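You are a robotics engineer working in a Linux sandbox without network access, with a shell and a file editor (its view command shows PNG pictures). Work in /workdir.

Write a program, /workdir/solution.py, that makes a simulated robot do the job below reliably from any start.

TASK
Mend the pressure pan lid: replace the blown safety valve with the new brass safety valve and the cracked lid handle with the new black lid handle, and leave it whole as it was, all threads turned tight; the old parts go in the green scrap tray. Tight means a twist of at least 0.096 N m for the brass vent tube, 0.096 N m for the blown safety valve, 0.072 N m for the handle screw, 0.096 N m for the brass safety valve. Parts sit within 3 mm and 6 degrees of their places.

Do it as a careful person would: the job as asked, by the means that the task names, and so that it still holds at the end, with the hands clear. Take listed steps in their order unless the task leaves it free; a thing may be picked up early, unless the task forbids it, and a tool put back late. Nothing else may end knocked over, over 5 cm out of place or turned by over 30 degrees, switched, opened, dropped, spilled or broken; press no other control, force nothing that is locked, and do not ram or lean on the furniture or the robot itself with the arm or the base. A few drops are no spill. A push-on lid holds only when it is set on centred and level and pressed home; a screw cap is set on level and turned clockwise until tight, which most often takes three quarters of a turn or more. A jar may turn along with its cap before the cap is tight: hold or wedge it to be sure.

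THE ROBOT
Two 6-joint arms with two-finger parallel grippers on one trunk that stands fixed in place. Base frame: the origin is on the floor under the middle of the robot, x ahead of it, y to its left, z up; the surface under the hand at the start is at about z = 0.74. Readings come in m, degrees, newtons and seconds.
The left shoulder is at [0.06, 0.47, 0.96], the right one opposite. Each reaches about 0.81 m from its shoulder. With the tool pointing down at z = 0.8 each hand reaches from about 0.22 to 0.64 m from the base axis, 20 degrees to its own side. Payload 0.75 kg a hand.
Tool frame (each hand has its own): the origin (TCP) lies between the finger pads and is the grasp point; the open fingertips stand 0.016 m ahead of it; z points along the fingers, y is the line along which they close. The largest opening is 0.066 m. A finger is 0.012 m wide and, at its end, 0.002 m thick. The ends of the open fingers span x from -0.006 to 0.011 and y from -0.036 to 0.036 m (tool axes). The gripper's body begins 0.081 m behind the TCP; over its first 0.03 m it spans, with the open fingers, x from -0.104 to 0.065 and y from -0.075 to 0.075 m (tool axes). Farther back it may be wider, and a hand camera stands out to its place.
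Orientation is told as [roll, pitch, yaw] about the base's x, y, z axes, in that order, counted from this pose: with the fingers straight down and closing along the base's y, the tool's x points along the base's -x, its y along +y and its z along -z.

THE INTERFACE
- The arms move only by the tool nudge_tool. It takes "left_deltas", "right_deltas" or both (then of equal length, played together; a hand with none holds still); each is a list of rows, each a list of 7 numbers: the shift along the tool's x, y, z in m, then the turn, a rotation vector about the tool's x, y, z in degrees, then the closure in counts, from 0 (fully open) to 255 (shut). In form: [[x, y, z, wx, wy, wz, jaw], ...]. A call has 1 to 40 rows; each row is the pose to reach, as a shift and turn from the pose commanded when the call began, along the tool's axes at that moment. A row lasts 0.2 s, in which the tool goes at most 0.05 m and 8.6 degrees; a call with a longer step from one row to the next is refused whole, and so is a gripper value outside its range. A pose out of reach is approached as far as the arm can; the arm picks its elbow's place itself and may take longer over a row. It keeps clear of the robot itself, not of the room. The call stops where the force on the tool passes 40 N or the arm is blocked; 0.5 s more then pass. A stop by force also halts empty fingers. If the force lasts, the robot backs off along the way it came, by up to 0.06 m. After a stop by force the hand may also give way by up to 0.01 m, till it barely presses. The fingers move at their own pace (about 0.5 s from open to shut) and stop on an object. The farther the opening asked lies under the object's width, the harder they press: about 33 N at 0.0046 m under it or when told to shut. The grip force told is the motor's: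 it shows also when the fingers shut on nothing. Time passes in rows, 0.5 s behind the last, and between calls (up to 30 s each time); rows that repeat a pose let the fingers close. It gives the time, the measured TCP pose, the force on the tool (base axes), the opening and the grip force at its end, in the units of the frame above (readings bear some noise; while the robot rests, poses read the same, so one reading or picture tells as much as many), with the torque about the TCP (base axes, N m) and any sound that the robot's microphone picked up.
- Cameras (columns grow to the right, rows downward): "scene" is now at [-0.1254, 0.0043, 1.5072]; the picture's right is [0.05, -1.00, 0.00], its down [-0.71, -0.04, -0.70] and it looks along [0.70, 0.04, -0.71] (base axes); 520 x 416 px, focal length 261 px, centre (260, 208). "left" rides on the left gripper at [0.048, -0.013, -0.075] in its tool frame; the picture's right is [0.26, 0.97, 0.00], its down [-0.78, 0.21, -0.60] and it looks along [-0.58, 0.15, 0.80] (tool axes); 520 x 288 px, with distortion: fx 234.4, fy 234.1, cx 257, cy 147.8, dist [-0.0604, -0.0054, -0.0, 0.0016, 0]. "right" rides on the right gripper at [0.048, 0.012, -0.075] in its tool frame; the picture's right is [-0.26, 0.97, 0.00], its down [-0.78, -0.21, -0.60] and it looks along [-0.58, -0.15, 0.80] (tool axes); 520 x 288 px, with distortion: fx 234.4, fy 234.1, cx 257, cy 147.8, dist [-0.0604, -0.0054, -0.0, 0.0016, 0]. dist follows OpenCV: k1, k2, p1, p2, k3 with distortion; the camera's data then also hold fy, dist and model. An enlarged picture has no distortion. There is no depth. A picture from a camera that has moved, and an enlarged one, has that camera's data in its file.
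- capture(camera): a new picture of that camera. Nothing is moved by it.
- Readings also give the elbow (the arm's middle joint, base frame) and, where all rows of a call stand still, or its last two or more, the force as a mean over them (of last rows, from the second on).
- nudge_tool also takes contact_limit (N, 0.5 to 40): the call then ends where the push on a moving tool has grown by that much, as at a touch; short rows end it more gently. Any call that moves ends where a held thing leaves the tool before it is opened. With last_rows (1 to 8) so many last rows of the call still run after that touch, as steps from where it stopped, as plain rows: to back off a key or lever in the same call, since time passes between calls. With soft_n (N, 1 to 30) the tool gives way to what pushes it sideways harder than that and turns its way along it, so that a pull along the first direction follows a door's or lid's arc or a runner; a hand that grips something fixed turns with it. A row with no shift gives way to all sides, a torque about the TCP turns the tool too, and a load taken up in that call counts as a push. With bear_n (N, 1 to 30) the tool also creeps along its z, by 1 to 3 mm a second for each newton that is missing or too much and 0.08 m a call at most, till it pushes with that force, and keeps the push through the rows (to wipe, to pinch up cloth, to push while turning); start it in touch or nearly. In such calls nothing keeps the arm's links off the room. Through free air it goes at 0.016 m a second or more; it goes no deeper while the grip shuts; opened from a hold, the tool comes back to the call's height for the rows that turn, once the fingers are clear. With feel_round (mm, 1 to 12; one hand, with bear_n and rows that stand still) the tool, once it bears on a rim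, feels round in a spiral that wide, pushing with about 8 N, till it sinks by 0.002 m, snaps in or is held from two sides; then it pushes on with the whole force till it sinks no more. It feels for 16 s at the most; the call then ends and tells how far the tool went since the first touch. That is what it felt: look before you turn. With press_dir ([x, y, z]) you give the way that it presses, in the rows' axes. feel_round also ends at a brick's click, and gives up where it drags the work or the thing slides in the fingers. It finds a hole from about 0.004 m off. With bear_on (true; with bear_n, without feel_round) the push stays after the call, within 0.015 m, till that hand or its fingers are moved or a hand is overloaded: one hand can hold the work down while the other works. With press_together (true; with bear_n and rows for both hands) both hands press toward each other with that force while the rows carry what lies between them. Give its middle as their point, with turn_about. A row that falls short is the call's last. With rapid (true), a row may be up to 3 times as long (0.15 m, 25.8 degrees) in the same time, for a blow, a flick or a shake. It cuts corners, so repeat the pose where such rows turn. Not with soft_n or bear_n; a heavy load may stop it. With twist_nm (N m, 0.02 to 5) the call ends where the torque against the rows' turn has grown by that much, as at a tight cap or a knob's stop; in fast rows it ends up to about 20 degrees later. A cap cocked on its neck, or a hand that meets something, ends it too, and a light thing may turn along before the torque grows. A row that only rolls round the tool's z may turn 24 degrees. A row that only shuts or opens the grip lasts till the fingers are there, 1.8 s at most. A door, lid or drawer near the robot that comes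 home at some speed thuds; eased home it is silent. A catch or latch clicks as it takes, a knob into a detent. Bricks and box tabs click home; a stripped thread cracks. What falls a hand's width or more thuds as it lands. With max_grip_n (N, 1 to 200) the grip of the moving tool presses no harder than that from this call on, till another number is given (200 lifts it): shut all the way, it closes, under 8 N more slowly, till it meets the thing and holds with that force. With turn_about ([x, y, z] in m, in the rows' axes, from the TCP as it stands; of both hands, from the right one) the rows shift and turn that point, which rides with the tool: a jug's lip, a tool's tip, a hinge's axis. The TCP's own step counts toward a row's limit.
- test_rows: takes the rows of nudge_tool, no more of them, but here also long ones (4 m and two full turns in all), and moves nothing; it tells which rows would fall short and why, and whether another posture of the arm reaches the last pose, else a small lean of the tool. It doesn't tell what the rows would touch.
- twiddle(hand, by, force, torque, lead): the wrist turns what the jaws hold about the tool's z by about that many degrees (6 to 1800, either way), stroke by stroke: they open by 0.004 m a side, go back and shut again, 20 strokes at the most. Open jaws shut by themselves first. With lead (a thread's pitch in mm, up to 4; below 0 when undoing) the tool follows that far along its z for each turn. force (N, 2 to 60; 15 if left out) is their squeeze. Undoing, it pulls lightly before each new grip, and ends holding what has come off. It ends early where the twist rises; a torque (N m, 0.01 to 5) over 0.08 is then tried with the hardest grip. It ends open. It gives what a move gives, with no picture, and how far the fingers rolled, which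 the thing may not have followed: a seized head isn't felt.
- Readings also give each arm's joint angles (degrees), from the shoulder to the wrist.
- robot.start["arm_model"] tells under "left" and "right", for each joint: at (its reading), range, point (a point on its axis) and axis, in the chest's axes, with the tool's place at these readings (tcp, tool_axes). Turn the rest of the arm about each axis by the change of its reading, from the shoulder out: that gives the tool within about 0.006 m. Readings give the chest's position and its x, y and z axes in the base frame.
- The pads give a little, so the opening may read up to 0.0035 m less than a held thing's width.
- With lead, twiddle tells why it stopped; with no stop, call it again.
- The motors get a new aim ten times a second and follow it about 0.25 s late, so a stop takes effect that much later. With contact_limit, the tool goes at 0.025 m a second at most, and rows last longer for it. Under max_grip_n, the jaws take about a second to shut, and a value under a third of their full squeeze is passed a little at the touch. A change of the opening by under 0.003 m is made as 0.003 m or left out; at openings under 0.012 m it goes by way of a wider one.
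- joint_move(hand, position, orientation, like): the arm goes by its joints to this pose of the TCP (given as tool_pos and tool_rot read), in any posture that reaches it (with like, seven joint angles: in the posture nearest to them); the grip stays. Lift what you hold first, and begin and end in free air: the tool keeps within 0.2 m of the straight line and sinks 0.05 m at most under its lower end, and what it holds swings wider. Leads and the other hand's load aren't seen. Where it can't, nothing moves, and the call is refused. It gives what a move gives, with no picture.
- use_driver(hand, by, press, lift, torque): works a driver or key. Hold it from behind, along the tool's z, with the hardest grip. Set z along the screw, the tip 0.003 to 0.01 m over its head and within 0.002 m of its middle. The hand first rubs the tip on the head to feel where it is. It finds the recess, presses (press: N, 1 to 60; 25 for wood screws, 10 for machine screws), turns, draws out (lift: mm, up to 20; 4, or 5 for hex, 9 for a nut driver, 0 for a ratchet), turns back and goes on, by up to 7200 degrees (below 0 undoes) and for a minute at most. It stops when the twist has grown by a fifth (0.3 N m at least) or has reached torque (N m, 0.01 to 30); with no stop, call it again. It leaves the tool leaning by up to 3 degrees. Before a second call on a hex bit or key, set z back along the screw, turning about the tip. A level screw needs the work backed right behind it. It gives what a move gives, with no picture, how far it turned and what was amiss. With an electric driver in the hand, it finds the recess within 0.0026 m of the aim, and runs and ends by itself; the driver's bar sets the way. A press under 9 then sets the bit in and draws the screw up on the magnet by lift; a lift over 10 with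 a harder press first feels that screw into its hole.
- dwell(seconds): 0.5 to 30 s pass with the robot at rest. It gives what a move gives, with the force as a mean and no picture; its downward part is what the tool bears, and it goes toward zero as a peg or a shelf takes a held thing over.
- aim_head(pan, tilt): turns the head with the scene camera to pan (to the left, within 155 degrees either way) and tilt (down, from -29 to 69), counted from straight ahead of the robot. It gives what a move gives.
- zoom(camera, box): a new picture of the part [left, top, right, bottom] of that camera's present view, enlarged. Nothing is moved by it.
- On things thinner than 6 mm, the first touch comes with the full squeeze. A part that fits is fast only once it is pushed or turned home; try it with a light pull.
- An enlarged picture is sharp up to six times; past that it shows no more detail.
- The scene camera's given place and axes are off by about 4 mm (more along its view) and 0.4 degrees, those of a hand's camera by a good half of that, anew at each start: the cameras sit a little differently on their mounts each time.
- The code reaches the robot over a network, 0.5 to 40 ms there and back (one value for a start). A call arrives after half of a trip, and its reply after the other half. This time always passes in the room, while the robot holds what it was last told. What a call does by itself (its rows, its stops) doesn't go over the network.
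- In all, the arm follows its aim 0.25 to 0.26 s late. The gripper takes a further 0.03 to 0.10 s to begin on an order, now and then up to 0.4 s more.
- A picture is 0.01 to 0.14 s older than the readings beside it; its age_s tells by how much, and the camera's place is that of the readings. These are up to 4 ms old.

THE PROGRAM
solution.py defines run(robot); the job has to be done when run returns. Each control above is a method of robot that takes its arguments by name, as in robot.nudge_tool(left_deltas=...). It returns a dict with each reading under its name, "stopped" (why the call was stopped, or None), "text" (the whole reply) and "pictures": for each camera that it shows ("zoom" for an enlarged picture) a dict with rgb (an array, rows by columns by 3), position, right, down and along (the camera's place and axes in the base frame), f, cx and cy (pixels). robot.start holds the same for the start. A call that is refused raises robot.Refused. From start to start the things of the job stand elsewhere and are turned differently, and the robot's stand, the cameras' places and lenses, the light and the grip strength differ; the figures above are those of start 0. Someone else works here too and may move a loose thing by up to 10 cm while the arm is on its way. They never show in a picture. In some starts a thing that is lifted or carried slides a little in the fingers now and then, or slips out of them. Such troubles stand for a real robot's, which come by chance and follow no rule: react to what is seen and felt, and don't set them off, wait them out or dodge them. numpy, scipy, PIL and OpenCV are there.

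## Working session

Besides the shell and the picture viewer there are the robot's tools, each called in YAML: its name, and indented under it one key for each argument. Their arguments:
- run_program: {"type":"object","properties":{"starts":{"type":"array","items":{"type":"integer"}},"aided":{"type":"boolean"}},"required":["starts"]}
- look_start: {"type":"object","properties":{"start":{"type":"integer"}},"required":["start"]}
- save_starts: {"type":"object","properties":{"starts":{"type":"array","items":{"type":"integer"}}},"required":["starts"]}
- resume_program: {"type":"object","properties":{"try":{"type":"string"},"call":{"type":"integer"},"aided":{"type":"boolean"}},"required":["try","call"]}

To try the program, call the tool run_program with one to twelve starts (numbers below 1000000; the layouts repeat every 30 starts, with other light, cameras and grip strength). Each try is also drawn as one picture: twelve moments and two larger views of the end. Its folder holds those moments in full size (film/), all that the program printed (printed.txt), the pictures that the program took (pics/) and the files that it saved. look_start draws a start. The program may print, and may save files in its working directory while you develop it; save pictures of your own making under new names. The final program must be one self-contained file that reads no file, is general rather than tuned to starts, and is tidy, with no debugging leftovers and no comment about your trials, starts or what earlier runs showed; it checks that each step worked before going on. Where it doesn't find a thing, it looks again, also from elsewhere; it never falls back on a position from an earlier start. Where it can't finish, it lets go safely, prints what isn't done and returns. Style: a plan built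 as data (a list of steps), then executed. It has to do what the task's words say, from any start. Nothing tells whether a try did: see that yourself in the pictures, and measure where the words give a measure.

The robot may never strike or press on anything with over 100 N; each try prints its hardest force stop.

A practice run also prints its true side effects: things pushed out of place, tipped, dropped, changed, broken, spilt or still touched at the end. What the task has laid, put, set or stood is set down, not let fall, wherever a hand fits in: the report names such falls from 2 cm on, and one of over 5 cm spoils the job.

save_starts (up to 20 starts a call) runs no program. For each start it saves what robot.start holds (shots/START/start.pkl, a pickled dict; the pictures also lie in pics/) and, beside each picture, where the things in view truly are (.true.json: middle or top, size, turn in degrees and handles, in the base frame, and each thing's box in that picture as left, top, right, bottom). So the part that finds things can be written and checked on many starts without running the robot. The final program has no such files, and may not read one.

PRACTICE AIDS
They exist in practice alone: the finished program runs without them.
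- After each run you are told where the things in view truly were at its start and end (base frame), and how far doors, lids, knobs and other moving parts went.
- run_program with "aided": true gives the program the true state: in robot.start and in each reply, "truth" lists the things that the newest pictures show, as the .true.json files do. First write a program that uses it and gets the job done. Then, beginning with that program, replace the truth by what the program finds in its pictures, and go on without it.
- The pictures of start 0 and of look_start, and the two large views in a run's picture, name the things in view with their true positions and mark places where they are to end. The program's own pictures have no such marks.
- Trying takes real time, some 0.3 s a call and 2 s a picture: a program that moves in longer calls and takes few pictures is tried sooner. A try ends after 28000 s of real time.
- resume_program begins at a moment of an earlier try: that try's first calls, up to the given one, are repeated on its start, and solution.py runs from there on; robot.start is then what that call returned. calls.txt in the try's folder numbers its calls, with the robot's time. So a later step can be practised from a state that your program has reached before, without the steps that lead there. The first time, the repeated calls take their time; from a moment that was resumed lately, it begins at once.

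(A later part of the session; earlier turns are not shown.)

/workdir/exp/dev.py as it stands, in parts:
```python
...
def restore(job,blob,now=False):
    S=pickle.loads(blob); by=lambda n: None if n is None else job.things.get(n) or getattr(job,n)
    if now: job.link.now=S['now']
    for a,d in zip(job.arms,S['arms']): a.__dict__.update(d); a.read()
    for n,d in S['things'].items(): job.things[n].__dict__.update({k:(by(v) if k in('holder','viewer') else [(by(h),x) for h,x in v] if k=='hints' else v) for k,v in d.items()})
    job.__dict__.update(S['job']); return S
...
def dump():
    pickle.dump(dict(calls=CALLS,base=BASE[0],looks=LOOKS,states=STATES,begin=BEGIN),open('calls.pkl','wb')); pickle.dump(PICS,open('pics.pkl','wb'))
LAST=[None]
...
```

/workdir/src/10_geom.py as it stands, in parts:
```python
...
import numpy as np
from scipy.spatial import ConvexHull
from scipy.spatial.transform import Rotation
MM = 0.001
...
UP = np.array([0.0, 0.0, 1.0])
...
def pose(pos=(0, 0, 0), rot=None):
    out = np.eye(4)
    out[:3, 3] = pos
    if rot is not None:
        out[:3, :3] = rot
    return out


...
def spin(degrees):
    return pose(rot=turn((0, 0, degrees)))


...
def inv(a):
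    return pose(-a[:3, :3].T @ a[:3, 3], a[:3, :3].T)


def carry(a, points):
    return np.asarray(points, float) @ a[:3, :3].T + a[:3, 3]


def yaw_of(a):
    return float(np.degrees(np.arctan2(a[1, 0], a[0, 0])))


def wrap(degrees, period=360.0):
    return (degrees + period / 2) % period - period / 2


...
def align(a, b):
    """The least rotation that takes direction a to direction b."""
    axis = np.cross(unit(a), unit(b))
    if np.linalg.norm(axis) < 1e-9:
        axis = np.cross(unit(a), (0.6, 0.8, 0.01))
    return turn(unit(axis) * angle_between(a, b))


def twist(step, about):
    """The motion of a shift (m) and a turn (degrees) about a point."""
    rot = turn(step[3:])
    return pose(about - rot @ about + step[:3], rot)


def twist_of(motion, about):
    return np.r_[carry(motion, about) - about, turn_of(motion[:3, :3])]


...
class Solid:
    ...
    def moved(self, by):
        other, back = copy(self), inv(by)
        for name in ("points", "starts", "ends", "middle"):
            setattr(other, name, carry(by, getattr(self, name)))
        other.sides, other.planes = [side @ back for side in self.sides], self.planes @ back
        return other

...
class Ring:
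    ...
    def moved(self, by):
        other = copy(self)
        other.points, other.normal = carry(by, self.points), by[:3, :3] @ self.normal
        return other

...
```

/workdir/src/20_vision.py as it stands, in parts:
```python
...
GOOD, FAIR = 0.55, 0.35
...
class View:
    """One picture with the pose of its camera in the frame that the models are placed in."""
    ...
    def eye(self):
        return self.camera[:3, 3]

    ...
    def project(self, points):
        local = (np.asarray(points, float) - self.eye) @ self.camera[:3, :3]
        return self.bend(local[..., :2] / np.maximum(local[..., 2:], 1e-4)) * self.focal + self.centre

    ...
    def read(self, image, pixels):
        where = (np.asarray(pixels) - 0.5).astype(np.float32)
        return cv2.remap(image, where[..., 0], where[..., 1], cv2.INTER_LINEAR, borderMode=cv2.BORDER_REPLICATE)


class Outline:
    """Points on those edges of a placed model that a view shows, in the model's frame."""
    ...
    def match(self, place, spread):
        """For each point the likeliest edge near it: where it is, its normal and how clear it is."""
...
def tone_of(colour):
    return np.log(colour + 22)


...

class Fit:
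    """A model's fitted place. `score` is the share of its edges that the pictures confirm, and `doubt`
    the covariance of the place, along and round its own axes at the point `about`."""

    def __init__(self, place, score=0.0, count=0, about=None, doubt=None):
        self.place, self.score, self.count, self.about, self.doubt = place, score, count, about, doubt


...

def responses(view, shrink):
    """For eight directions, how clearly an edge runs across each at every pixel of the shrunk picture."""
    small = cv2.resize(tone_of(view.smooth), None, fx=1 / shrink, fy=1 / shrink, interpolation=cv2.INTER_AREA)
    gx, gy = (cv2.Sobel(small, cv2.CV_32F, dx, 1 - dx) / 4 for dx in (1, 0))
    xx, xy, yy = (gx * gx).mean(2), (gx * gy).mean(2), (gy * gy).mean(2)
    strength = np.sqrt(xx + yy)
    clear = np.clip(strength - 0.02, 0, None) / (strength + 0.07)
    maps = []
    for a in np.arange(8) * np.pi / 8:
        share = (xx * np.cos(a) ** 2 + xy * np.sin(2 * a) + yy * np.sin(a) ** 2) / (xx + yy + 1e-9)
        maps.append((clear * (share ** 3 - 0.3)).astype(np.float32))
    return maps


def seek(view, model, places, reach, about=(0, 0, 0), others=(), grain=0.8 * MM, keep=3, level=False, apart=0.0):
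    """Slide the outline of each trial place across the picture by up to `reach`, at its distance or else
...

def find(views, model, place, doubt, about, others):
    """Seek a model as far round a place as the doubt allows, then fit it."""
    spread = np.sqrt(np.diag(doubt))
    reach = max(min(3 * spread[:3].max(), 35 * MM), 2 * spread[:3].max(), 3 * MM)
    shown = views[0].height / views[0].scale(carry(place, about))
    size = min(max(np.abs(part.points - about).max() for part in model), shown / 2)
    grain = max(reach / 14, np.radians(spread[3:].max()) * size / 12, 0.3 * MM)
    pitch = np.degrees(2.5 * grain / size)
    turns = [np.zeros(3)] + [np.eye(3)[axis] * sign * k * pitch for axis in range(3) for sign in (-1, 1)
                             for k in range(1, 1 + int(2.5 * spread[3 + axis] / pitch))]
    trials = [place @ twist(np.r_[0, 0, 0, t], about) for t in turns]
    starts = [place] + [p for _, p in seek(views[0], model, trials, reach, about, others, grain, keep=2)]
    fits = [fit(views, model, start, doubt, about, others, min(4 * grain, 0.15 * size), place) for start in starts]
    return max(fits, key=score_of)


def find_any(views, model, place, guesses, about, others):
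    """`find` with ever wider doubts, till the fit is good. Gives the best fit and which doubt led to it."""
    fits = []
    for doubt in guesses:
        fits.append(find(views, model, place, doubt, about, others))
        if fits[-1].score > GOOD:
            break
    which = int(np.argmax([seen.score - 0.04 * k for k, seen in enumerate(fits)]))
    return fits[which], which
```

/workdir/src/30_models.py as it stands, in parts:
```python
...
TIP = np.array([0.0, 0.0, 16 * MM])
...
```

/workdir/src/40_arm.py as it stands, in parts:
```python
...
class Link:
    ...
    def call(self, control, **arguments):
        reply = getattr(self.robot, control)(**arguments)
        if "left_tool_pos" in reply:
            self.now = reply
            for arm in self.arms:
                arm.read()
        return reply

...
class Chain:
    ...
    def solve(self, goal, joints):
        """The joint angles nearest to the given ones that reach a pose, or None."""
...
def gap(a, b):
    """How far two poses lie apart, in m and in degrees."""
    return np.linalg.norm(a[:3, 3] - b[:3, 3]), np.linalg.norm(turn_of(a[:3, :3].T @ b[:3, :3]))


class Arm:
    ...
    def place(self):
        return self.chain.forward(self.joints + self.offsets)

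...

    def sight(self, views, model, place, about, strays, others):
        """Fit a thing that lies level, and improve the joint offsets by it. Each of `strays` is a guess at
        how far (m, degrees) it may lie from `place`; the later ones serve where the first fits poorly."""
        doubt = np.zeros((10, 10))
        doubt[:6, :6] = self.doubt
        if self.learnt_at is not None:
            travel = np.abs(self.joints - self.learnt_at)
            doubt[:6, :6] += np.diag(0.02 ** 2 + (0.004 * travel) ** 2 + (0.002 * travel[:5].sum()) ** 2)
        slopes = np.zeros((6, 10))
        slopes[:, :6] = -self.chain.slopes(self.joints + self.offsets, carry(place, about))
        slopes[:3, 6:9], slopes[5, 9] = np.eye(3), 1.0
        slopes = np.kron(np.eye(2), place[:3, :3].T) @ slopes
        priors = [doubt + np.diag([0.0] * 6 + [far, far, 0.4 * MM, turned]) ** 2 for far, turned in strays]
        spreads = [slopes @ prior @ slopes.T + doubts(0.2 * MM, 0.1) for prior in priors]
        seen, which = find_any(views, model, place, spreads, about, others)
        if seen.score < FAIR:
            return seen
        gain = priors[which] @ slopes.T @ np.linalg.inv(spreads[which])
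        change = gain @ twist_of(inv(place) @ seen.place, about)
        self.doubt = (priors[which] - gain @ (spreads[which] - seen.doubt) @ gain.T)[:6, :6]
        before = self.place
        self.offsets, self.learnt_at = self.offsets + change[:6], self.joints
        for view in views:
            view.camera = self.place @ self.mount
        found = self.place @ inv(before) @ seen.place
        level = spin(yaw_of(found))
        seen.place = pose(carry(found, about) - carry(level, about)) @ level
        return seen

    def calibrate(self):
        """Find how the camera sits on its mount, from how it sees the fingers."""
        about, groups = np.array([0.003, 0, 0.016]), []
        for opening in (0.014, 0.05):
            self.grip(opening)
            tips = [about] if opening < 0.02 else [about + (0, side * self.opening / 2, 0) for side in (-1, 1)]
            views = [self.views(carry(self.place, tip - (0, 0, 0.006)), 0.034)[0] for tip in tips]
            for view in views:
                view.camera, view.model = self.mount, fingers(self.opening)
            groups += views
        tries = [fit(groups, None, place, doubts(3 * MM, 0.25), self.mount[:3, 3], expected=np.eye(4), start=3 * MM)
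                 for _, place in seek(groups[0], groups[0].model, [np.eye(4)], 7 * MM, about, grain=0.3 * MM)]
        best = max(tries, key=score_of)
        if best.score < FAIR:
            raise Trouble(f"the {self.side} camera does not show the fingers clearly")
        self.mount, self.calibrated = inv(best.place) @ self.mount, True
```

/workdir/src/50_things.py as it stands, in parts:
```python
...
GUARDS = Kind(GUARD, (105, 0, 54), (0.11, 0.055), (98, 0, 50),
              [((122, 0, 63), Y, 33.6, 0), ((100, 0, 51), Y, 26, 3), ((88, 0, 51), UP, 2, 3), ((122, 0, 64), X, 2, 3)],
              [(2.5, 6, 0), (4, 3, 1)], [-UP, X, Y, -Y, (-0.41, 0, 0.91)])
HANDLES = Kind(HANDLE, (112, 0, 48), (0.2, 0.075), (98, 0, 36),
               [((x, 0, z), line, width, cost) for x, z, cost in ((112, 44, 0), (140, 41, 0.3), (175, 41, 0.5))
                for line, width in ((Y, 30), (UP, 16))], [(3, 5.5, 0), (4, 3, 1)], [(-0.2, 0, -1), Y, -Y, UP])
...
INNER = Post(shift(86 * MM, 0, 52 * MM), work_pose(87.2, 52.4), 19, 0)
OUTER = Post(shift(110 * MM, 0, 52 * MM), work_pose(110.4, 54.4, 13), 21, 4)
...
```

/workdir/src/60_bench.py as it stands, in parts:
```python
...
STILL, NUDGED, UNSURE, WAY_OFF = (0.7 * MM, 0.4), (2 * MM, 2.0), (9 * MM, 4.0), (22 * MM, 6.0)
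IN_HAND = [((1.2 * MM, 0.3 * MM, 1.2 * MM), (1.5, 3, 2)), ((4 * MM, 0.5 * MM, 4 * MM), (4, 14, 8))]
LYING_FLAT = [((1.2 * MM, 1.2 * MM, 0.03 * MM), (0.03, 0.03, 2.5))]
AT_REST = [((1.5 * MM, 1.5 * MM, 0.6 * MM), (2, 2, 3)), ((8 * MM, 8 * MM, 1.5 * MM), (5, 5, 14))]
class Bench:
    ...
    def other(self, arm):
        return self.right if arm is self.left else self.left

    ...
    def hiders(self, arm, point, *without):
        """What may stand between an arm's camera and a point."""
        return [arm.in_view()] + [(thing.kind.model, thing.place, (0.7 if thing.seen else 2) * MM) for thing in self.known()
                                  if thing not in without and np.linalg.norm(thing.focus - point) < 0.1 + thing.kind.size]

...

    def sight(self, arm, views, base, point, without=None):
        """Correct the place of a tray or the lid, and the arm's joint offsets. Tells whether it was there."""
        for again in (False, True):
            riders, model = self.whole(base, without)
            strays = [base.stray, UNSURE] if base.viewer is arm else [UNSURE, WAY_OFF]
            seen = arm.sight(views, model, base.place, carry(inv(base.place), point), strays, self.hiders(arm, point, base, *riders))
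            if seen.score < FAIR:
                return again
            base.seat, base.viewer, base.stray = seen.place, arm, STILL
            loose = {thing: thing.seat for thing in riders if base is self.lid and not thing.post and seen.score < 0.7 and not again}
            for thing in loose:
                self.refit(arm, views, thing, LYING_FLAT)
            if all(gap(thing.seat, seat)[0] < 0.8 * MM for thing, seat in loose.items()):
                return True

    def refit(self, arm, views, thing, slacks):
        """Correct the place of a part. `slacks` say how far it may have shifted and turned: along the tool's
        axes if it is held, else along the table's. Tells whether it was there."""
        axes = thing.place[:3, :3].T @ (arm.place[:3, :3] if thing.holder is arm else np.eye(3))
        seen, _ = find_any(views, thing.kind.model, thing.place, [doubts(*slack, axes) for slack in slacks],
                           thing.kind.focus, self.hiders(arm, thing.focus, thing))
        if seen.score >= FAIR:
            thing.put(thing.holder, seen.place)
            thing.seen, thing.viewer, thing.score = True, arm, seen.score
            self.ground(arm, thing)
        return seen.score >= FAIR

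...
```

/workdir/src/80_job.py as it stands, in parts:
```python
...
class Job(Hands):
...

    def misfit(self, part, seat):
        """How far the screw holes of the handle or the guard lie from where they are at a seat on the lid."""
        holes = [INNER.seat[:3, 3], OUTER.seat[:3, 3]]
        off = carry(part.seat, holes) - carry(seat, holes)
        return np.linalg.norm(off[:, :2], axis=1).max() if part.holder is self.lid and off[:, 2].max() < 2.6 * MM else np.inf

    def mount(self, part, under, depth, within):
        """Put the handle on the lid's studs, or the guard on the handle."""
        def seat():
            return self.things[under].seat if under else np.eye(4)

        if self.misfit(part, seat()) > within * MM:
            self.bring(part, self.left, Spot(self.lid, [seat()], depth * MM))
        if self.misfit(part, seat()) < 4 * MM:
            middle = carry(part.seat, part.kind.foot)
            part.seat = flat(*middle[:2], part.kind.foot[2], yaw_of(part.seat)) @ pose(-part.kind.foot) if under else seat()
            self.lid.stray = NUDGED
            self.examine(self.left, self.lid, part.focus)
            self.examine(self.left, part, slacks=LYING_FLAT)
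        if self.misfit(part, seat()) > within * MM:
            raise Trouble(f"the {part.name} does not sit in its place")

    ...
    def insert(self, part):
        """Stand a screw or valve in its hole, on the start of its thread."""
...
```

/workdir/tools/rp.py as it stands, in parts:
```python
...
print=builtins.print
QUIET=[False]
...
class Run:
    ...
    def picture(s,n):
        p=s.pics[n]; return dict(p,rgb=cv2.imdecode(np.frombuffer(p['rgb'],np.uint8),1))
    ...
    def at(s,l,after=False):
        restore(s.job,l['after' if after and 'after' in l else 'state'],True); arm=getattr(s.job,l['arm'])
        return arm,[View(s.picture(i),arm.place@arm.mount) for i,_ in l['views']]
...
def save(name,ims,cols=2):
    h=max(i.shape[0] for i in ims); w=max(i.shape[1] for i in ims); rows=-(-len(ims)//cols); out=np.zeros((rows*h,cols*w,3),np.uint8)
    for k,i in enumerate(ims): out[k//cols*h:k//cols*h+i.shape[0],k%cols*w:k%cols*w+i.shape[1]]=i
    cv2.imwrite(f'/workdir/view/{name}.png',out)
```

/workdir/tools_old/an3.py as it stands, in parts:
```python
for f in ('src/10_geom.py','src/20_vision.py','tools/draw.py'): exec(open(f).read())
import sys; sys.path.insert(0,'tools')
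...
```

```bash
cd /workdir && cp -r src src_029 && python3 - <<'E'
import re
p='src/20_vision.py'; s=open(p).read()
a=s.index('class Fit:'); b=s.index('def responses(')
s=s[:a]+'''Rider = namedtuple("Rider", "model seat expected doubt about")
Fit = namedtuple("Fit", "place score count doubt seats", defaults=(0.0, 0, None, ()))


def doubts(shift_by, turn_by, axes=np.eye(3)):
    """The covariance of a place that is unsure along (m) and round (degrees) three axes."""
    both = np.kron(np.eye(2), axes)
    return both @ np.diag(np.r_[np.broadcast_to(shift_by, 3), np.broadcast_to(turn_by, 3)] ** 2 + 1e-12) @ both.T


def fit(views, model, place, doubt, about=(0, 0, 0), others=(), start=2.0 * MM, expected=None, riders=()):
    """Slide a model onto its edges, and with it the `riders` that have some play on it. `doubt` is how far it
    may stray from `expected`, along and round its own axes at the point `about`; `start` is how far off its
    edges may be at first. The score is the share of the edges that the pictures confirm."""
    bodies = [Rider(model, place, place if expected is None else expected, doubt, np.asarray(about, float)), *riders]
    seats, slack = [body.seat for body in bodies], np.linalg.cholesky(block_diag(*(body.doubt for body in bodies)))
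    for step, share in enumerate((1, 1, 0.7, 0.5, 0.35, 0.25, 0.15, 0.1, 0.05, 0, 0)):
        places = [seats[0]] + [seats[0] @ seat for seat in seats[1:]]
        if step % 4 == 0:
            near = [(body.model, where, 0.0) for body, where in zip(bodies, places)]
            outlines = [(k, Outline(view, body.model or view.model, places[k], [*others, *near[:k], *near[k + 1:]]))
                        for view in views for k, body in enumerate(bodies)]
            outlines = [(k, outline) for k, outline in outlines if len(outline.points) > 3]
        if not outlines:
            return Fit(place)
        rows = []
        for k, outline in outlines:
            view, points = outline.view, carry(places[k], outline.points)
            scale, pixels = view.scale(carry(places[0], about)), view.project(points)
            spread = max(share * start * scale, 1.0, 0.2 * MM * scale)
            goal, across, clear = outline.match(places[k], spread)
            pull = ((view.project(points + 1e-5 * np.eye(3)[:, None]) - pixels) * across).sum(2).T / 1e-5
            slope = np.zeros((len(points), len(bodies), 2, 3))
            for j in {0, k}:
                lever = points - carry(places[j], bodies[j].about)
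                slope[:, j] = np.stack([pull, np.radians(np.cross(lever, pull))], 1) @ places[j][:3, :3]
            worth = min(0.15, 50 / sum(len(other.points) for _, other in outlines if other.view is view))
            rows.append((slope.reshape(len(points), -1), ((goal - pixels) * across).sum(1), clear * outline.weights,
                         outline.weights, np.full(len(points), spread), np.full(len(points), worth)))
        slope, miss, weight, full, spread, worth = (np.concatenate(column) for column in zip(*rows))
        strayed = np.concatenate([twist_of(inv(body.expected) @ seat, body.about) for body, seat in zip(bodies, seats)])
        move, scaled = np.zeros(len(slack)), slope @ slack
        for _ in range(4):
            trust = worth * weight / (spread ** 2 * 0.5 + (miss - slope @ move) ** 2)
            left = np.linalg.inv(scaled.T @ (scaled * trust[:, None]) + np.eye(len(slack)))
            move = slack @ left @ (scaled.T @ (trust * miss) - np.linalg.solve(slack, strayed))
        seats = [seat @ twist(part, body.about) for body, seat, part in zip(bodies, seats, move.reshape(-1, 6))]
    score = (np.minimum(weight * 2, full) * (np.abs(miss - slope @ move) < 1.2 * spread)).sum() / full.sum()
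    return Fit(seats[0], float(score), len(miss), (slack @ left @ slack.T)[:6, :6], seats[1:])


'''+s[b:]
s=s.replace('''def find(views, model, place, doubt, about, others):
    """Seek a model as far round a place as the doubt allows, then fit it."""
    spread = np.sqrt(np.diag(doubt))
''','''def find(views, model, place, doubt, about, others, riders=()):
    """Seek a model as far round a place as the doubt allows, then fit it."""
    spread, whole = np.sqrt(np.diag(doubt)), model + [part for rider in riders for part in moved(rider.model, rider.seat)]
''')
s=s.replace("size = min(max(np.abs(part.points - about).max() for part in model), shown / 2)","size = min(max(np.abs(part.points - about).max() for part in whole), shown / 2)")
s=s.replace("seek(views[0], model, trials, reach, about, others, grain, keep=2)]","seek(views[0], whole, trials, reach, about, others, grain, keep=2)]")
s=s.replace("min(4 * grain, 0.15 * size), place) for start in starts]","min(4 * grain, 0.15 * size), place, riders) for start in starts]")
s=s.replace("def find_any(views, model, place, guesses, about, others):","def find_any(views, model, place, guesses, about, others, riders=()):")
s=s.replace("fits.append(find(views, model, place, doubt, about, others))","fits.append(find(views, model, place, doubt, about, others, riders))")
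open(p,'w').write(s)
p='src/10_geom.py'; s=open(p).read()
s=s.replace("from scipy.spatial import ConvexHull","from scipy.linalg import block_diag\nfrom scipy.spatial import ConvexHull")
open(p,'w').write(s)

p='src/40_arm.py'; s=open(p).read()
s=s.replace("def sight(self, views, model, place, about, strays, others):","def sight(self, views, model, place, about, strays, others, riders):")
s=s.replace("find_any(views, model, place, spreads, about, others)","find_any(views, model, place, spreads, about, others, riders)")
s=s.replace('''        seen.place = pose(carry(found, about) - carry(level, about)) @ level
        return seen
''','''        return seen._replace(place=pose(carry(found, about) - carry(level, about)) @ level)
''')
s=s.replace('''        best = max(tries, key=score_of)
        if best.score < FAIR:''','''        best = fit(groups, None, max(tries, key=score_of).place, doubts(15 * MM, 0.25), self.mount[:3, 3],
                   expected=np.eye(4), start=0.6 * MM)
        if best.score < FAIR:''')
open(p,'w').write(s)

p='src/60_bench.py'; s=open(p).read()
a=s.index('    def sight(self, arm, views, base, point, without=None):'); b=s.index('    def refit(')
s=s[:a]+'''    def sight(self, arm, views, base, point, without=None):
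        """Correct the place of a tray or the lid, and the arm's joint offsets. Tells whether it was there."""
        things = self.whole(base, without)[0]
        loose = [thing for thing in things if base is self.lid and not thing.post]
        model = base.kind.model + [part for thing in things if thing not in loose for part in moved(thing.kind.model, thing.seat)]
        riders = [Rider(thing.kind.model, thing.seat, np.eye(4) if self.misfit(thing) < 3.5 * MM else thing.seat,
                        doubts(*PLAY[thing.kind]), thing.kind.foot) for thing in loose]
        strays = [base.stray, UNSURE] if base.viewer is arm else [UNSURE, WAY_OFF]
        seen = arm.sight(views, model, base.place, carry(inv(base.place), point), strays,
                         self.hiders(arm, point, base, *things), riders)
        if seen.score >= FAIR:
            base.seat, base.viewer, base.stray = seen.place, arm, STILL
            for thing, seat in zip(loose, seen.seats):
                thing.seat = seat
        return seen.score >= FAIR or seen.count == 0

    def misfit(self, part, seat=np.eye(4)):
        """How far the screw holes of the handle or the guard lie from where they are at a seat on the lid."""
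        holes = [INNER.seat[:3, 3], OUTER.seat[:3, 3]]
        off = carry(part.seat, holes) - carry(seat, holes)
        return np.linalg.norm(off[:, :2], axis=1).max() if part.holder is self.lid and off[:, 2].max() < 2.6 * MM else np.inf

'''+s[b:]
s=s.replace('''LYING_FLAT = [''','''PLAY = {HANDLES: ((0.4 * MM, 0.4 * MM, 0.03 * MM), (0.03, 0.03, 1.5)), GUARDS: ((MM, MM, 0.03 * MM), (0.03, 0.03, 3.0))}
LYING_FLAT = [''')
open(p,'w').write(s)
p='src/80_job.py'; s=open(p).read()
a=s.index('    def misfit('); b=s.index('    def mount(')
s=s[:a]+s[b:]
open(p,'w').write(s)
E
grep -n "Fit(" src/*.py; cat tools/draw.py; sed -n 1,25p tools/mock.py
cat > /tmp/w/seq.py <<'E'
import sys; sys.path.insert(0,'/workdir/tools')
from rp import *
import rp; rp.QUIET[0]=True
R=Run(sys.argv[1]); a,b=int(sys.argv[2]),int(sys.argv[3]); job=R.job
def truth_at(n,name):
    for k in range(n,n-4,-1):
        ts=[t for t in R.call(k)['reply'].get('truth') or [] if t['name']==name and 'centre' in t and t['centre'][2]<0.84]
        if ts: return ts[0]
first=True; keep=None
for l in R.looks:
    if not(a<=l['n']<=b and l['f']=='sight' and l['thing']=='lid'): continue
    restore(job,l['after'],True); old={n:(t.seat,t.place) for n,t in job.things.items()}; oarm=job.left.place
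    arm,views=R.at(l)
    if keep:
        arm.offsets,arm.doubt,arm.learnt_at=keep[0]; job.lid.seat=keep[1]
        for n,(h,seat) in keep[2].items():
            if job.things[n].holder is h is job.lid: job.things[n].seat=seat
        for v in views: v.camera=arm.place@arm.mount
    t=time.time(); ok=job.sight(arm,views,job.lid,l['point'],job.things.get(l['without'])); t=time.time()-t
    keep=((arm.offsets,arm.doubt,arm.learnt_at),job.lid.seat,{n:(job.things[n].holder,job.things[n].seat) for n in('guard','new handle')})
    def rel(seat): m=carry(seat,(0.098,0,0))*1e3; return '%5.1f %5.1f %5.1f'%(m[0]-98,m[1],yaw_of(seat))
    tl,th,tg=[truth_at(l['n'],n) for n in('pressure pan lid','black lid handle','steel hand guard')]
    print(l['n'],'%.2f->%.2f'%(l['score'],LAST[0][0]),'old h',rel(old['new handle'][0]),'g',rel(old['guard'][0]),'| new h',rel(job.things['new handle'].seat),'g',rel(job.things['guard'].seat),'| true yaw h %s g %s'%tuple(x and tl and wrap(x['yaw']-tl['yaw']) for x in(th,tg)),'dtip',(carry(inv(job.lid.place)@arm.place,TIP)-carry(inv(old['lid'][1])@oarm,TIP))*1e3,'%.1fs'%t)
E
grep -E "STEP 1[4-9]|STEP 2[01]|>>>" runs/029_start3/log.txt | cut -c1-100 | head -20
```

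```text
src/20_vision.py:163:            return Fit(place)
src/20_vision.py:187:    return Fit(seats[0], float(score), len(miss), (slack @ left @ slack.T)[:6, :6], seats[1:])
src/65_find.py:36:            best = max(fits, key=score_of, default=Fit(None))
def overlay(view,bodies,others=(),sc=2,gamma=0.8,color=(0,0,255)):
    im=(255*(view.rgb[...,::-1]/255.)**gamma).astype(np.uint8)
    im=cv2.resize(im,None,fx=sc,fy=sc,interpolation=cv2.INTER_CUBIC)
    cols=[color,(255,0,255),(0,200,255),(255,128,0)]
    for k,(model,place) in enumerate(bodies):
        o=Outline(view,model,place,others,spacing=2.5,most=3000)
        if len(o.points)==0: continue
        for u,v in view.project(carry(place,o.points))*sc:
            im[int(v):int(v)+1,int(u):int(u)+1]=cols[k%4]
            if sc>=1.5: im[int(v):int(v)+2,int(u):int(u)+1]=cols[k%4]
    return im
"""Kinematic mock: runs the plan with perception stubbed out. usage: mock.py layouts..."""
import glob,pickle,time,sys
for f in sorted(glob.glob('/workdir/src/*.py')): exec(compile(open(f).read(),f,'exec'))
exec(open('/workdir/tools/layouts.py').read())
np.set_printoptions(precision=2,suppress=True,linewidth=200)
class Robot:
    class Refused(Exception): pass
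    def __init__(s,n):
        s.start=pickle.load(open(f'/workdir/shots/{n}/start.pkl','rb')); s.now={k:v for k,v in s.start.items() if k!='pictures'}; s.t=0; s.calls=0; s.pics=0
    def nudge_tool(s,**k):
        side='left' if 'left_deltas' in k else 'right'; a=getattr(JOB,side); rows=np.array(k[side+'_deltas'])
        assert 1<=len(rows)<=40,len(rows)
        prev=np.eye(4); base=a.chain.forward(a.aim); q=a.aim
        for r in rows:
            T=pose(r[:3],turn(r[3:6])); d,ang=gap(prev,T); w=turn_of(prev[:3,:3].T@T[:3,:3]); prev=T
            if d>0.05 or (ang>8.6 and not(ang<=24 and np.linalg.norm(w[:2])<0.05 and d<1e-4)): raise RuntimeError(('step too long',d,ang,w))
            c=a.chain.solve(base@T,q); q=c
            j=a.joints if 'j' not in dir() else j
            j=np.clip(j,c-LEAD_UP,c+LEAD_DOWN)
        T=a.chain.forward(j); s.t+=0.2*len(rows)+0.5; s.calls+=1
        s.now[side+'_tool_pos']=T[:3,3]; s.now[side+'_tool_rot']=Rotation.from_matrix(T[:3,:3]@DOWNWARD).as_euler('xyz',degrees=True)
        s.now[side+'_joint angles']=np.insert(j,2,0)
        lead=(c-j)[:3]; wr=a.chain.walk(j)[1][4]
        s.now[side+'_wrist_force']=np.linalg.lstsq(-np.degrees(a.chain.slopes(j,wr)[:3,:3]).T,lead/SOFTNESS[:3]/(1 if a.touching else 2),rcond=None)[0]
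        jaw=rows[-1][6]; s.now[side+'_opening']=np.interp(-jaw,[-255,-210,-200,-150,-80,0],[0,11.8,14,26.9,45.1,66.1])*MM
#959 STEP 14 put the guard on t 1456.4 real 2142
#1005 STEP 15 stand the outer screw in its hole t 1506.7 real 2201
#1058 >>> Setback in 'stand the outer screw in its hole': the outer screw does not stand in its hole
#1061 STEP 15 stand the outer screw in its hole t 1584.0 real 2285
#1116 >>> Setback in 'stand the outer screw in its hole': the outer screw does not stand in its hole
#1119 STEP 15 stand the outer screw in its hole t 1652.4 real 2370
#1356 >>> Setback in 'stand the outer screw in its hole': the outer screw does not go into its place
#1357 STEP 15 stand the outer screw in its hole t 1948.5 real 2886
#1357 >>> Setback in 'stand the outer screw in its hole': no hand finds a way to take the outer scre
#1358 STEP 15 stand the outer screw in its hole t 1958.0 real 2905
#1358 >>> Setback in 'stand the outer screw in its hole': no hand finds a way to take the outer scre
#1359 STEP 15 stand the outer screw in its hole t 1968.1 real 2924
#1359 >>> Setback in 'stand the outer screw in its hole': no hand finds a way to take the outer scre
#1362 >>> left: ['stand the outer screw in its hole'] real 2953
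```

```bash
cd /workdir && sed -i 's/return seen.score >= FAIR or seen.count == 0/return seen.score >= FAIR or seen.count < 30/' src/60_bench.py && (python3 /tmp/w/seq.py 029_start3 950 1200 > /tmp/w/s3.txt 2>&1 & python3 /tmp/w/seq.py 029_start9 1130 1500 > /tmp/w/s9.txt 2>&1; wait); cut -c1-170 /tmp/w/s3.txt | head -40; grep -E "STEP 1[4-9]|STEP 2[01]|>>>" runs/029_start9/log.txt | cut -c1-100 | head -8;  cut -c1-170 /tmp/w/s9.txt | head -40
```

```text
955 0.71->0.71 old h  -0.5  -0.6  -0.5 g -67.1  -7.8 -89.4 | new h  -0.5  -0.6  -0.5 g -67.1  -7.8 -89.4 | true yaw h 0.0 g -15.0 dtip [ 0. -0. -0.] 0.3s
Traceback (most recent call last):
  File "/tmp/w/seq.py", line 12, in <module>
    restore(job,l['after'],True); old={n:(t.seat,t.place) for n,t in job.things.items()}; oarm=job.left.place
                ~^^^^^^^^^
KeyError: 'after'
#1037 STEP 14 put the guard on t 1505.8 real 2143
#1087 >>> Setback in 'put the guard on': the guard does not sit in its place
#1090 STEP 14 put the guard on t 1569.7 real 2209
#1146 STEP 15 stand the outer screw in its hole t 1620.2 real 2269
#1196 STEP 16 stand the inner screw in its hole t 1679.6 real 2340
#1265 STEP 17 screw the inner screw in t 1760.2 real 2454
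#1522 STEP 18 tighten the inner screw t 2168.1 real 3207
#1773 >>> Setback in 'tighten the inner screw': the fingers do not get round the inner screw
1142 0.92->0.92 old h  -1.0  -0.7   0.4 g  -1.2   0.8   0.4 | new h   0.0  -0.1   0.8 g  -1.2   0.8   0.4 | true yaw h 1.0 g 1.0 dtip [-0.   0.8  0. ] 0.4s
1144 0.87->0.87 old h  -1.0  -0.7   0.4 g  -0.7   0.1   0.5 | new h  -0.0  -0.1   0.7 g  -0.8   0.6   0.8 | true yaw h 1.0 g 1.0 dtip [-0.   0.6  0. ] 0.5s
1146 0.91->0.91 old h  -1.0  -0.7   0.4 g  -0.7   0.1   0.5 | new h  -0.1  -0.1   0.7 g  -0.8   0.6   0.8 | true yaw h 1.0 g 1.0 dtip [-0.   0.7  0. ] 0.3s
1176 0.70->0.75 old h  -1.0  -0.7   0.4 g  -0.8   0.1   0.4 | new h  -0.2  -0.5   1.1 g  -0.7   0.3   1.2 | true yaw h 1.0 g 1.0 dtip [ 0.4  0.2 -0.8] 0.5s
1184 0.70->0.78 old h  -1.0  -0.7   0.4 g  -0.8   0.1   0.4 | new h   0.1  -0.0   0.8 g  -0.4   0.9   0.9 | true yaw h 1.0 g 1.0 dtip [ 0.3  0.6 -0.6] 0.6s
Traceback (most recent call last):
  File "/tmp/w/seq.py", line 12, in <module>
    restore(job,l['after'],True); old={n:(t.seat,t.place) for n,t in job.things.items()}; oarm=job.left.place
                ~^^^^^^^^^
KeyError: 'after'
```

```bash
cd /workdir && sed -i "s/restore(job,l\['after'\],True)/restore(job,l.get('after',l['state']),True)/; s/l\['score'\]/l.get('score',0)/" /tmp/w/seq.py && (python3 /tmp/w/seq.py 029_start3 950 1130 > /tmp/w/s3.txt 2>&1 & python3 /tmp/w/seq.py 029_start9 1170 1600 > /tmp/w/s9.txt 2>&1; wait); cut -c1-170 /tmp/w/s3.txt | head -30;  cut -c1-170 /tmp/w/s9.txt | awk 'NR%2==1' | head -24
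```

```text
955 0.71->0.71 old h  -0.5  -0.6  -0.5 g -67.1  -7.8 -89.4 | new h  -0.5  -0.6  -0.5 g -67.1  -7.8 -89.4 | true yaw h 0.0 g -15.0 dtip [ 0. -0. -0.] 0.2s
957 0.00->0.82 old h   0.0   0.0   0.0 g -67.1  -7.8 -89.4 | new h  -0.5  -0.1   0.7 g -67.1  -7.8 -89.4 | true yaw h 0.0 g -15.0 dtip [0.3 1.  2.5] 0.4s
959 0.65->0.65 old h  -0.7  -0.0   0.2 g -67.1  -7.8 -89.4 | new h  -0.5  -0.1   0.7 g -67.1  -7.8 -89.4 | true yaw h 0.0 g -15.0 dtip [ 0.   0.5 -0.1] 0.2s
981 0.70->0.68 old h  -1.5   0.4  -0.0 g -73.5  -0.3 179.7 | new h  -0.5  -0.1   0.8 g -73.5  -0.3 179.7 | true yaw h 0.0 g 0.0 dtip [ 1.3 -0.5 -0. ] 0.3s
987 0.73->0.72 old h  -1.5   0.4  -0.0 g -73.3  -1.0 -179.8 | new h   0.0   0.0   0.7 g -73.3  -1.0 -179.8 | true yaw h 0.0 g 0.0 dtip [ 1.  -0.1  0. ] 0.3s
1001 0.75->0.75 old h  -1.5   0.4  -0.0 g  -3.2   1.8   0.1 | new h  -0.1   0.0  -0.3 g  -3.2   1.8   0.1 | true yaw h 0.0 g 0.0 dtip [-0.1 -0.5 -0.2] 0.3s
1003 0.85->0.85 old h  -1.5   0.4  -0.0 g  -2.1   1.0  -0.2 | new h  -0.1  -0.1   0.3 g  -1.5   0.5   0.3 | true yaw h 0.0 g 0.0 dtip [ 0.6 -0.4  0.1] 0.5s
1005 0.77->0.75 old h  -1.5   0.4  -0.0 g  -2.1   1.0  -0.2 | new h   0.5   0.2  -0.3 g  -1.5   0.5   0.3 | true yaw h 0.0 g 0.0 dtip [-0.1 -0.3  0. ] 0.3s
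1035 0.00->0.63 old h  -1.5   0.4  -0.0 g  -2.1   1.0  -0.1 | new h  -0.8  -0.2   0.5 g  -2.1   0.4   0.3 | true yaw h 0.0 g 0.0 dtip [ 0.2 -0.5 -0.2] 0.6s
1043 0.00->0.75 old h  -1.5   0.4   0.1 g  -2.4   1.0   0.4 | new h  -0.2  -0.2   0.6 g  -1.4   0.5   1.1 | true yaw h 0.0 g 0.0 dtip [ 0.6 -0.6 -0.2] 0.5s
1058 0.00->0.77 old h  -1.7   0.3   0.2 g  -2.5   1.1  -0.0 | new h  -0.2  -0.0   1.7 g   0.3  -0.6   1.7 | true yaw h 1.0 g 0.0 dtip [1.6 0.4 0.2] 0.6s
1066 0.00->0.73 old h  -3.1   1.7  -0.2 g  -2.8   1.1  -0.1 | new h  -0.3  -0.1   2.0 g  -0.3  -0.8   2.1 | true yaw h 1.0 g 0.0 dtip [ 2.1 -1.3  0.1] 0.6s
1069 0.72->0.70 old h  -3.5   1.8  -0.2 g  -2.8   1.1  -0.2 | new h   0.1   0.1   1.6 g  -0.0  -0.4   1.2 | true yaw h 1.0 g 0.0 dtip [ 2.9 -1.3  0.1] 0.5s
1091 0.00->0.65 old h  -3.5   1.8  -0.2 g  -2.8   1.1  -0.2 | new h  -0.6  -0.1   0.8 g  -0.3   0.5   1.0 | true yaw h 0.0 g 0.0 dtip [ 3.1 -2.2  0.2] 0.6s
1101 0.00->0.73 old h  -3.4   0.6  -0.2 g  -3.2   1.2   0.2 | new h  -0.7  -0.1   1.1 g  -0.3   0.4   1.3 | true yaw h 0.0 g 0.0 dtip [ 2.9 -0.9  0.4] 0.5s
1116 0.00->0.59 old h  -3.8   0.6  -0.2 g  -3.2   1.3  -0.5 | new h  -0.3  -0.5   0.6 g   1.3   1.8   1.1 | true yaw h -3.0 g 4.0 dtip [ 6.3  4.6 -0.3] 0.7s
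1124 0.00->0.74 old h  -1.7   3.3  -6.1 g  -2.6   1.7   0.1 | new h  -0.2   0.1  -1.6 g  -0.1  -1.3   4.0 | true yaw h -3.0 g 4.0 dtip [ 3.2 -1.9 -0.7] 1.6s
1129 0.00->0.67 old h  -2.2   3.3  -6.1 g  -2.6   1.9  -0.3 | new h   0.5   0.3  -1.1 g  -0.7  -1.4   5.1 | true yaw h -3.0 g 4.0 dtip [ 0.3 -2.5 -1.4] 0.7s
1176 0.70->0.75 old h  -1.0  -0.7   0.4 g  -0.8   0.1   0.4 | new h  -0.4  -0.5   1.0 g  -0.9   0.3   1.3 | true yaw h 1.0 g 1.0 dtip [-0.   0.2 -0.6] 0.6s
1196 0.00->0.79 old h  -1.0  -0.7   0.4 g  -0.8   0.1   0.4 | new h  -0.6   0.1   0.6 g  -0.9  -0.9   3.7 | true yaw h 1.0 g 4.0 dtip [ 0.8  0.8 -0.6] 0.6s
1232 0.74->0.82 old h  -0.7  -0.6   0.3 g  -1.1  -1.5   3.3 | new h  -0.7  -0.4   0.8 g  -1.0  -1.4   4.1 | true yaw h 1.0 g 4.0 dtip [ 0.  -0.   0.1] 0.5s
1252 0.83->0.83 old h  -0.7  -0.6   0.3 g  -1.1  -1.5   3.3 | new h  -0.6  -0.3   0.5 g  -1.1  -1.4   3.5 | true yaw h 1.0 g 4.0 dtip [0.1 0.1 0.1] 0.5s
1272 0.76->0.84 old h  -1.5  -1.2   1.5 g  -0.6  -1.2   2.0 | new h  -0.5  -0.2   1.6 g   0.1  -0.4   2.0 | true yaw h 1.0 g 2.0 dtip [ 0.8  0.8 -0.1] 0.5s
1289 0.79->0.82 old h  -1.5  -1.2   1.5 g  -0.6  -1.2   2.0 | new h  -0.9  -0.2   1.4 g   0.4  -0.4   2.0 | true yaw h 1.0 g 2.0 dtip [0.1 0.9 0.2] 0.6s
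1300 0.75->0.80 old h  -1.2  -2.4  -0.7 g  -1.4  -2.7  -2.3 | new h  -0.8   0.0   0.0 g  -0.9   0.2  -0.2 | true yaw h 1.0 g -1.0 dtip [ 0.4  2.4 -0.1] 0.6s
1317 0.00->0.81 old h  -1.8  -3.0  -1.9 g  -1.4  -3.2  -2.0 | new h  -0.4  -0.1  -2.7 g   0.6  -0.3  -3.1 | true yaw h -2.0 g -3.0 dtip [-0.3  3.3  0.4] 0.8s
1343 0.73->0.81 old h  -2.0  -3.1  -2.5 g  -0.7  -3.6  -3.7 | new h  -0.8   0.1  -0.1 g   0.0  -0.8   0.5 | true yaw h 0.0 g 0.0 dtip [ 1.2  2.8 -0.4] 0.5s
1369 0.00->0.82 old h  -2.6  -3.2  -2.6 g   0.3  -3.1  -2.2 | new h  -0.4  -0.0  -0.7 g   0.3   1.0  -0.2 | true yaw h 0.0 g 0.0 dtip [-0.2  3.5 -0.2] 0.6s
1402 0.00->0.80 old h  -2.1  -3.2  -2.6 g  -0.4  -2.2  -2.2 | new h  -0.9   0.1   0.4 g   0.3   0.6  -0.4 | true yaw h 1.0 g 0.0 dtip [-1.1  2.5 -0.4] 0.6s
1459 0.00->0.81 old h  -1.7  -2.2  -0.6 g  -0.4  -1.4  -0.6 | new h  -0.8  -0.1   1.3 g  -0.3   0.3  -5.4 | true yaw h 2.0 g -5.0 dtip [ 0.8  2.6 -0.3] 0.6s
1499 0.80->0.80 old h  -1.7  -2.1  -0.2 g  -1.2  -1.6  -6.6 | new h  -0.6  -0.0   1.4 g  -0.2   0.3  -5.3 | true yaw h 2.0 g -5.0 dtip [ 1.   1.8 -0.1] 0.8s
1527 0.00->0.84 old h  -1.7  -2.1  -0.2 g  -1.2  -1.6  -6.6 | new h  -1.1  -0.1   0.1 g  -0.3   0.2  -0.6 | true yaw h 0.0 g -1.0 dtip [ 0.5  2.1 -0.2] 0.9s
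1542 0.00->0.76 old h  -1.8  -2.4  -1.0 g  -0.7  -1.8  -2.6 | new h  -0.7  -0.0   0.3 g  -0.1   0.2  -0.3 | true yaw h 0.0 g 0.0 dtip [1.2 1.  0.1] 0.7s
1567 0.74->0.86 old h  -1.8  -2.4  -1.1 g  -0.7  -2.3  -2.0 | new h  -1.0  -0.0   0.2 g  -0.2   0.3  -0.3 | true yaw h 0.0 g 0.0 dtip [ 0.8  2.3 -0.2] 0.6s
```

```bash
cd /workdir && cat > /tmp/w/rec.py <<'E'
import sys; sys.path.insert(0,'/workdir/tools')
from rp import *
ims=[]
for s in (0,1,3,4,5,7,9,10):
    R=Run(f'029_start{s}')
    for name in ('outer screw','inner screw'):
        ls=[l for l in R.looks if l['f']=='refit' and l['thing']==name and 'after' in l]
        got=0
        for l in ls:
            arm,views=R.at(l,True); t=R.job.things[name]
            if t.holder is R.job.lid and gap(arm.place,R.job.lid.place@t.post.tool)[0]<0.004:
                v=min(views,key=lambda v:-v.focal[0]); c=v.project(carry(t.place,(0,0,0.004))).astype(int)
                im=cv2.getRectSubPix(np.ascontiguousarray(v.rgb[...,::-1]),(120,120),tuple(map(float,c)))
                g=np.stack(np.meshgrid(np.linspace(-5,5,120),np.linspace(5,-5,120),[4.0]),-1)[:,:,0]*MM
                top=v.read(v.rgb,v.project(carry(pose(t.place[:3,3],R.job.lid.place[:3,:3]),g)))[...,::-1]
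                ims.append(cv2.resize(np.hstack([im,top]),None,fx=1.3,fy=1.3)); got+=1
                if got==2: break
save('recess',ims,4)
E
python3 /tmp/w/rec.py
```

```text
(no output)
```

View /workdir/view/recess.png

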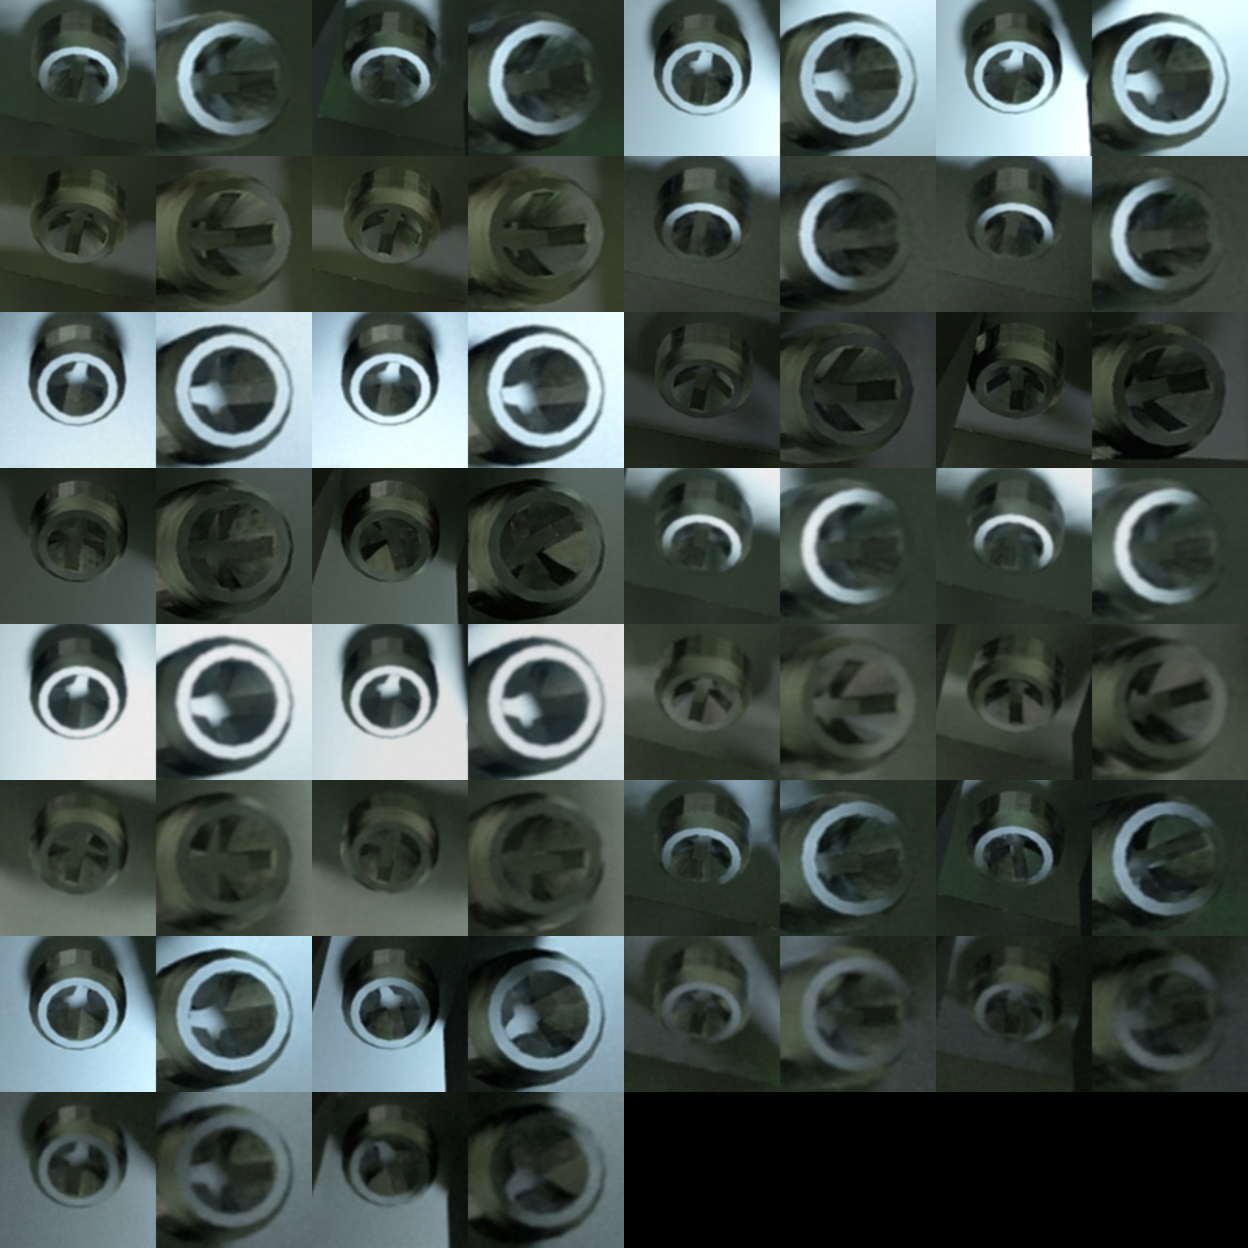

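```bash
cd /workdir && cat > /tmp/w/recds.py <<'E'
import sys; sys.path.insert(0,'/workdir/tools')
from rp import *
DS=[]
for s in (0,1,2,3,4,5,7,8,9,10,11,16):
    R=Run(f'029_start{s}'); n0=len(DS)
    for l in R.looks:
        if l['f']!='refit' or 'screw' not in l['thing'] or 'after' not in l: continue
        restore(R.job,l['after'],True); arm=R.job.left; t=R.job.things[l['thing']]
        if not t.post or t.holder is not R.job.lid or gap(arm.place,R.job.lid.place@t.post.tool)[0]>0.005: continue
        i=max((i for i,_ in l['views']),key=lambda i:R.pics[i]['f'])
        tr=[x for k in (i,i-1) for x in R.call(k)['reply'].get('truth') or [] if 'centre' in x]
        sc=[x for x in tr if x['name']=='handle screw']; ld=[x for x in tr if x['name']=='pressure pan lid' and x['centre'][2]<0.84]
        if not sc or not ld: continue
        lc=np.array(ld[0]['centre'][:2]); sc=[x for x in sc if np.linalg.norm(np.array(x['centre'][:2])-lc)<0.13]
        if len(sc)<2: continue
        x=sorted(sc,key=lambda x:np.linalg.norm(np.array(x['centre'][:2])-lc))[0 if t.post is INNER else -1]
        v=View(R.picture(i),arm.place@arm.mount); c=v.project(carry(t.place,(0,0,0.003))); o=(c-70).astype(int).clip(0)
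        v.rgb=v.rgb[o[1]:o[1]+140,o[0]:o[0]+140].copy(); v.smooth=v.smooth[o[1]:o[1]+140,o[0]:o[0]+140].copy(); v.centre=v.centre-o; v.height,v.width=v.rgb.shape[:2]
        base=pose(t.place[:3,3],align(UP,t.place[:3,2])@R.job.lid.place[:3,:3])
        DS.append(dict(s=s,n=i,name=t.name,view=v.__dict__,place=base,yaw=wrap(x['yaw']-ld[0]['yaw']),z=x['centre'][2],score=l['score']))
    print(s,len(DS)-n0,end='; ')
pickle.dump(DS,open('/tmp/w/recds.pkl','wb'))
E
python3 /tmp/w/recds.py; cat > /tmp/w/recfit.py <<'E'
import sys; sys.path.insert(0,'/workdir/tools')
from rp import *
DS=pickle.load(open('/tmp/w/recds.pkl','rb'))
for d in DS: v=View.__new__(View); v.__dict__=d['view']; d['v']=v
def energy(d,w,z0,z1,yaws):
    v=d['v']; r=np.linspace(0.9,2.45,7); z=z0+(z1-z0)*r/2.75
    pts=np.array([[(x,side*(w+e),h) for x,h in zip(r,z) for side in(-1,1)] for e in(-0.12,0.12)])*MM
    P4=np.array([carry(d['place']@spin(y+q),pts) for y in yaws for q in(0,90,180,270)])
    val=tone_of(v.read(v.smooth,v.project(P4).reshape(len(P4),-1,2))).reshape(len(yaws),4,2,7,2,3).mean(-1)
    diff=np.abs((val[:,:,1]-val[:,:,0]).mean(2))
    return np.sqrt(diff).mean((1,2))
if __name__=='__main__':
  sub=DS[::6]
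  for w in (0.4,0.5,0.6):
    for z1 in (3.6,4.0):
      out=[]
      for z0 in (0,0.6,1.2,1.8,2.4):
        out.append(np.mean([ (lambda e:e[0]/e[1:].mean())(energy(d,w,z0,z1,d['yaw']+np.array([0,30,45,60]))) for d in sub]))
      print(w,z1,np.round(np.array(out)*100))
E
python3 /tmp/w/recfit.py
```

```text
0 39; 1 45; 2 28; 3 36; 4 33; 5 146; 7 217; 8 30; 9 107; 10 317; 11 39; 16 36; 0.4 3.6 [121. 118. 110. 120. 128.]
0.4 4.0 [116. 110. 118. 130. 135.]
0.5 3.6 [129. 131. 136. 142. 140.]
0.5 4.0 [131. 138. 144. 144. 139.]
0.6 3.6 [134. 146. 159. 157. 146.]
0.6 4.0 [147. 162. 162. 150. 139.]
```

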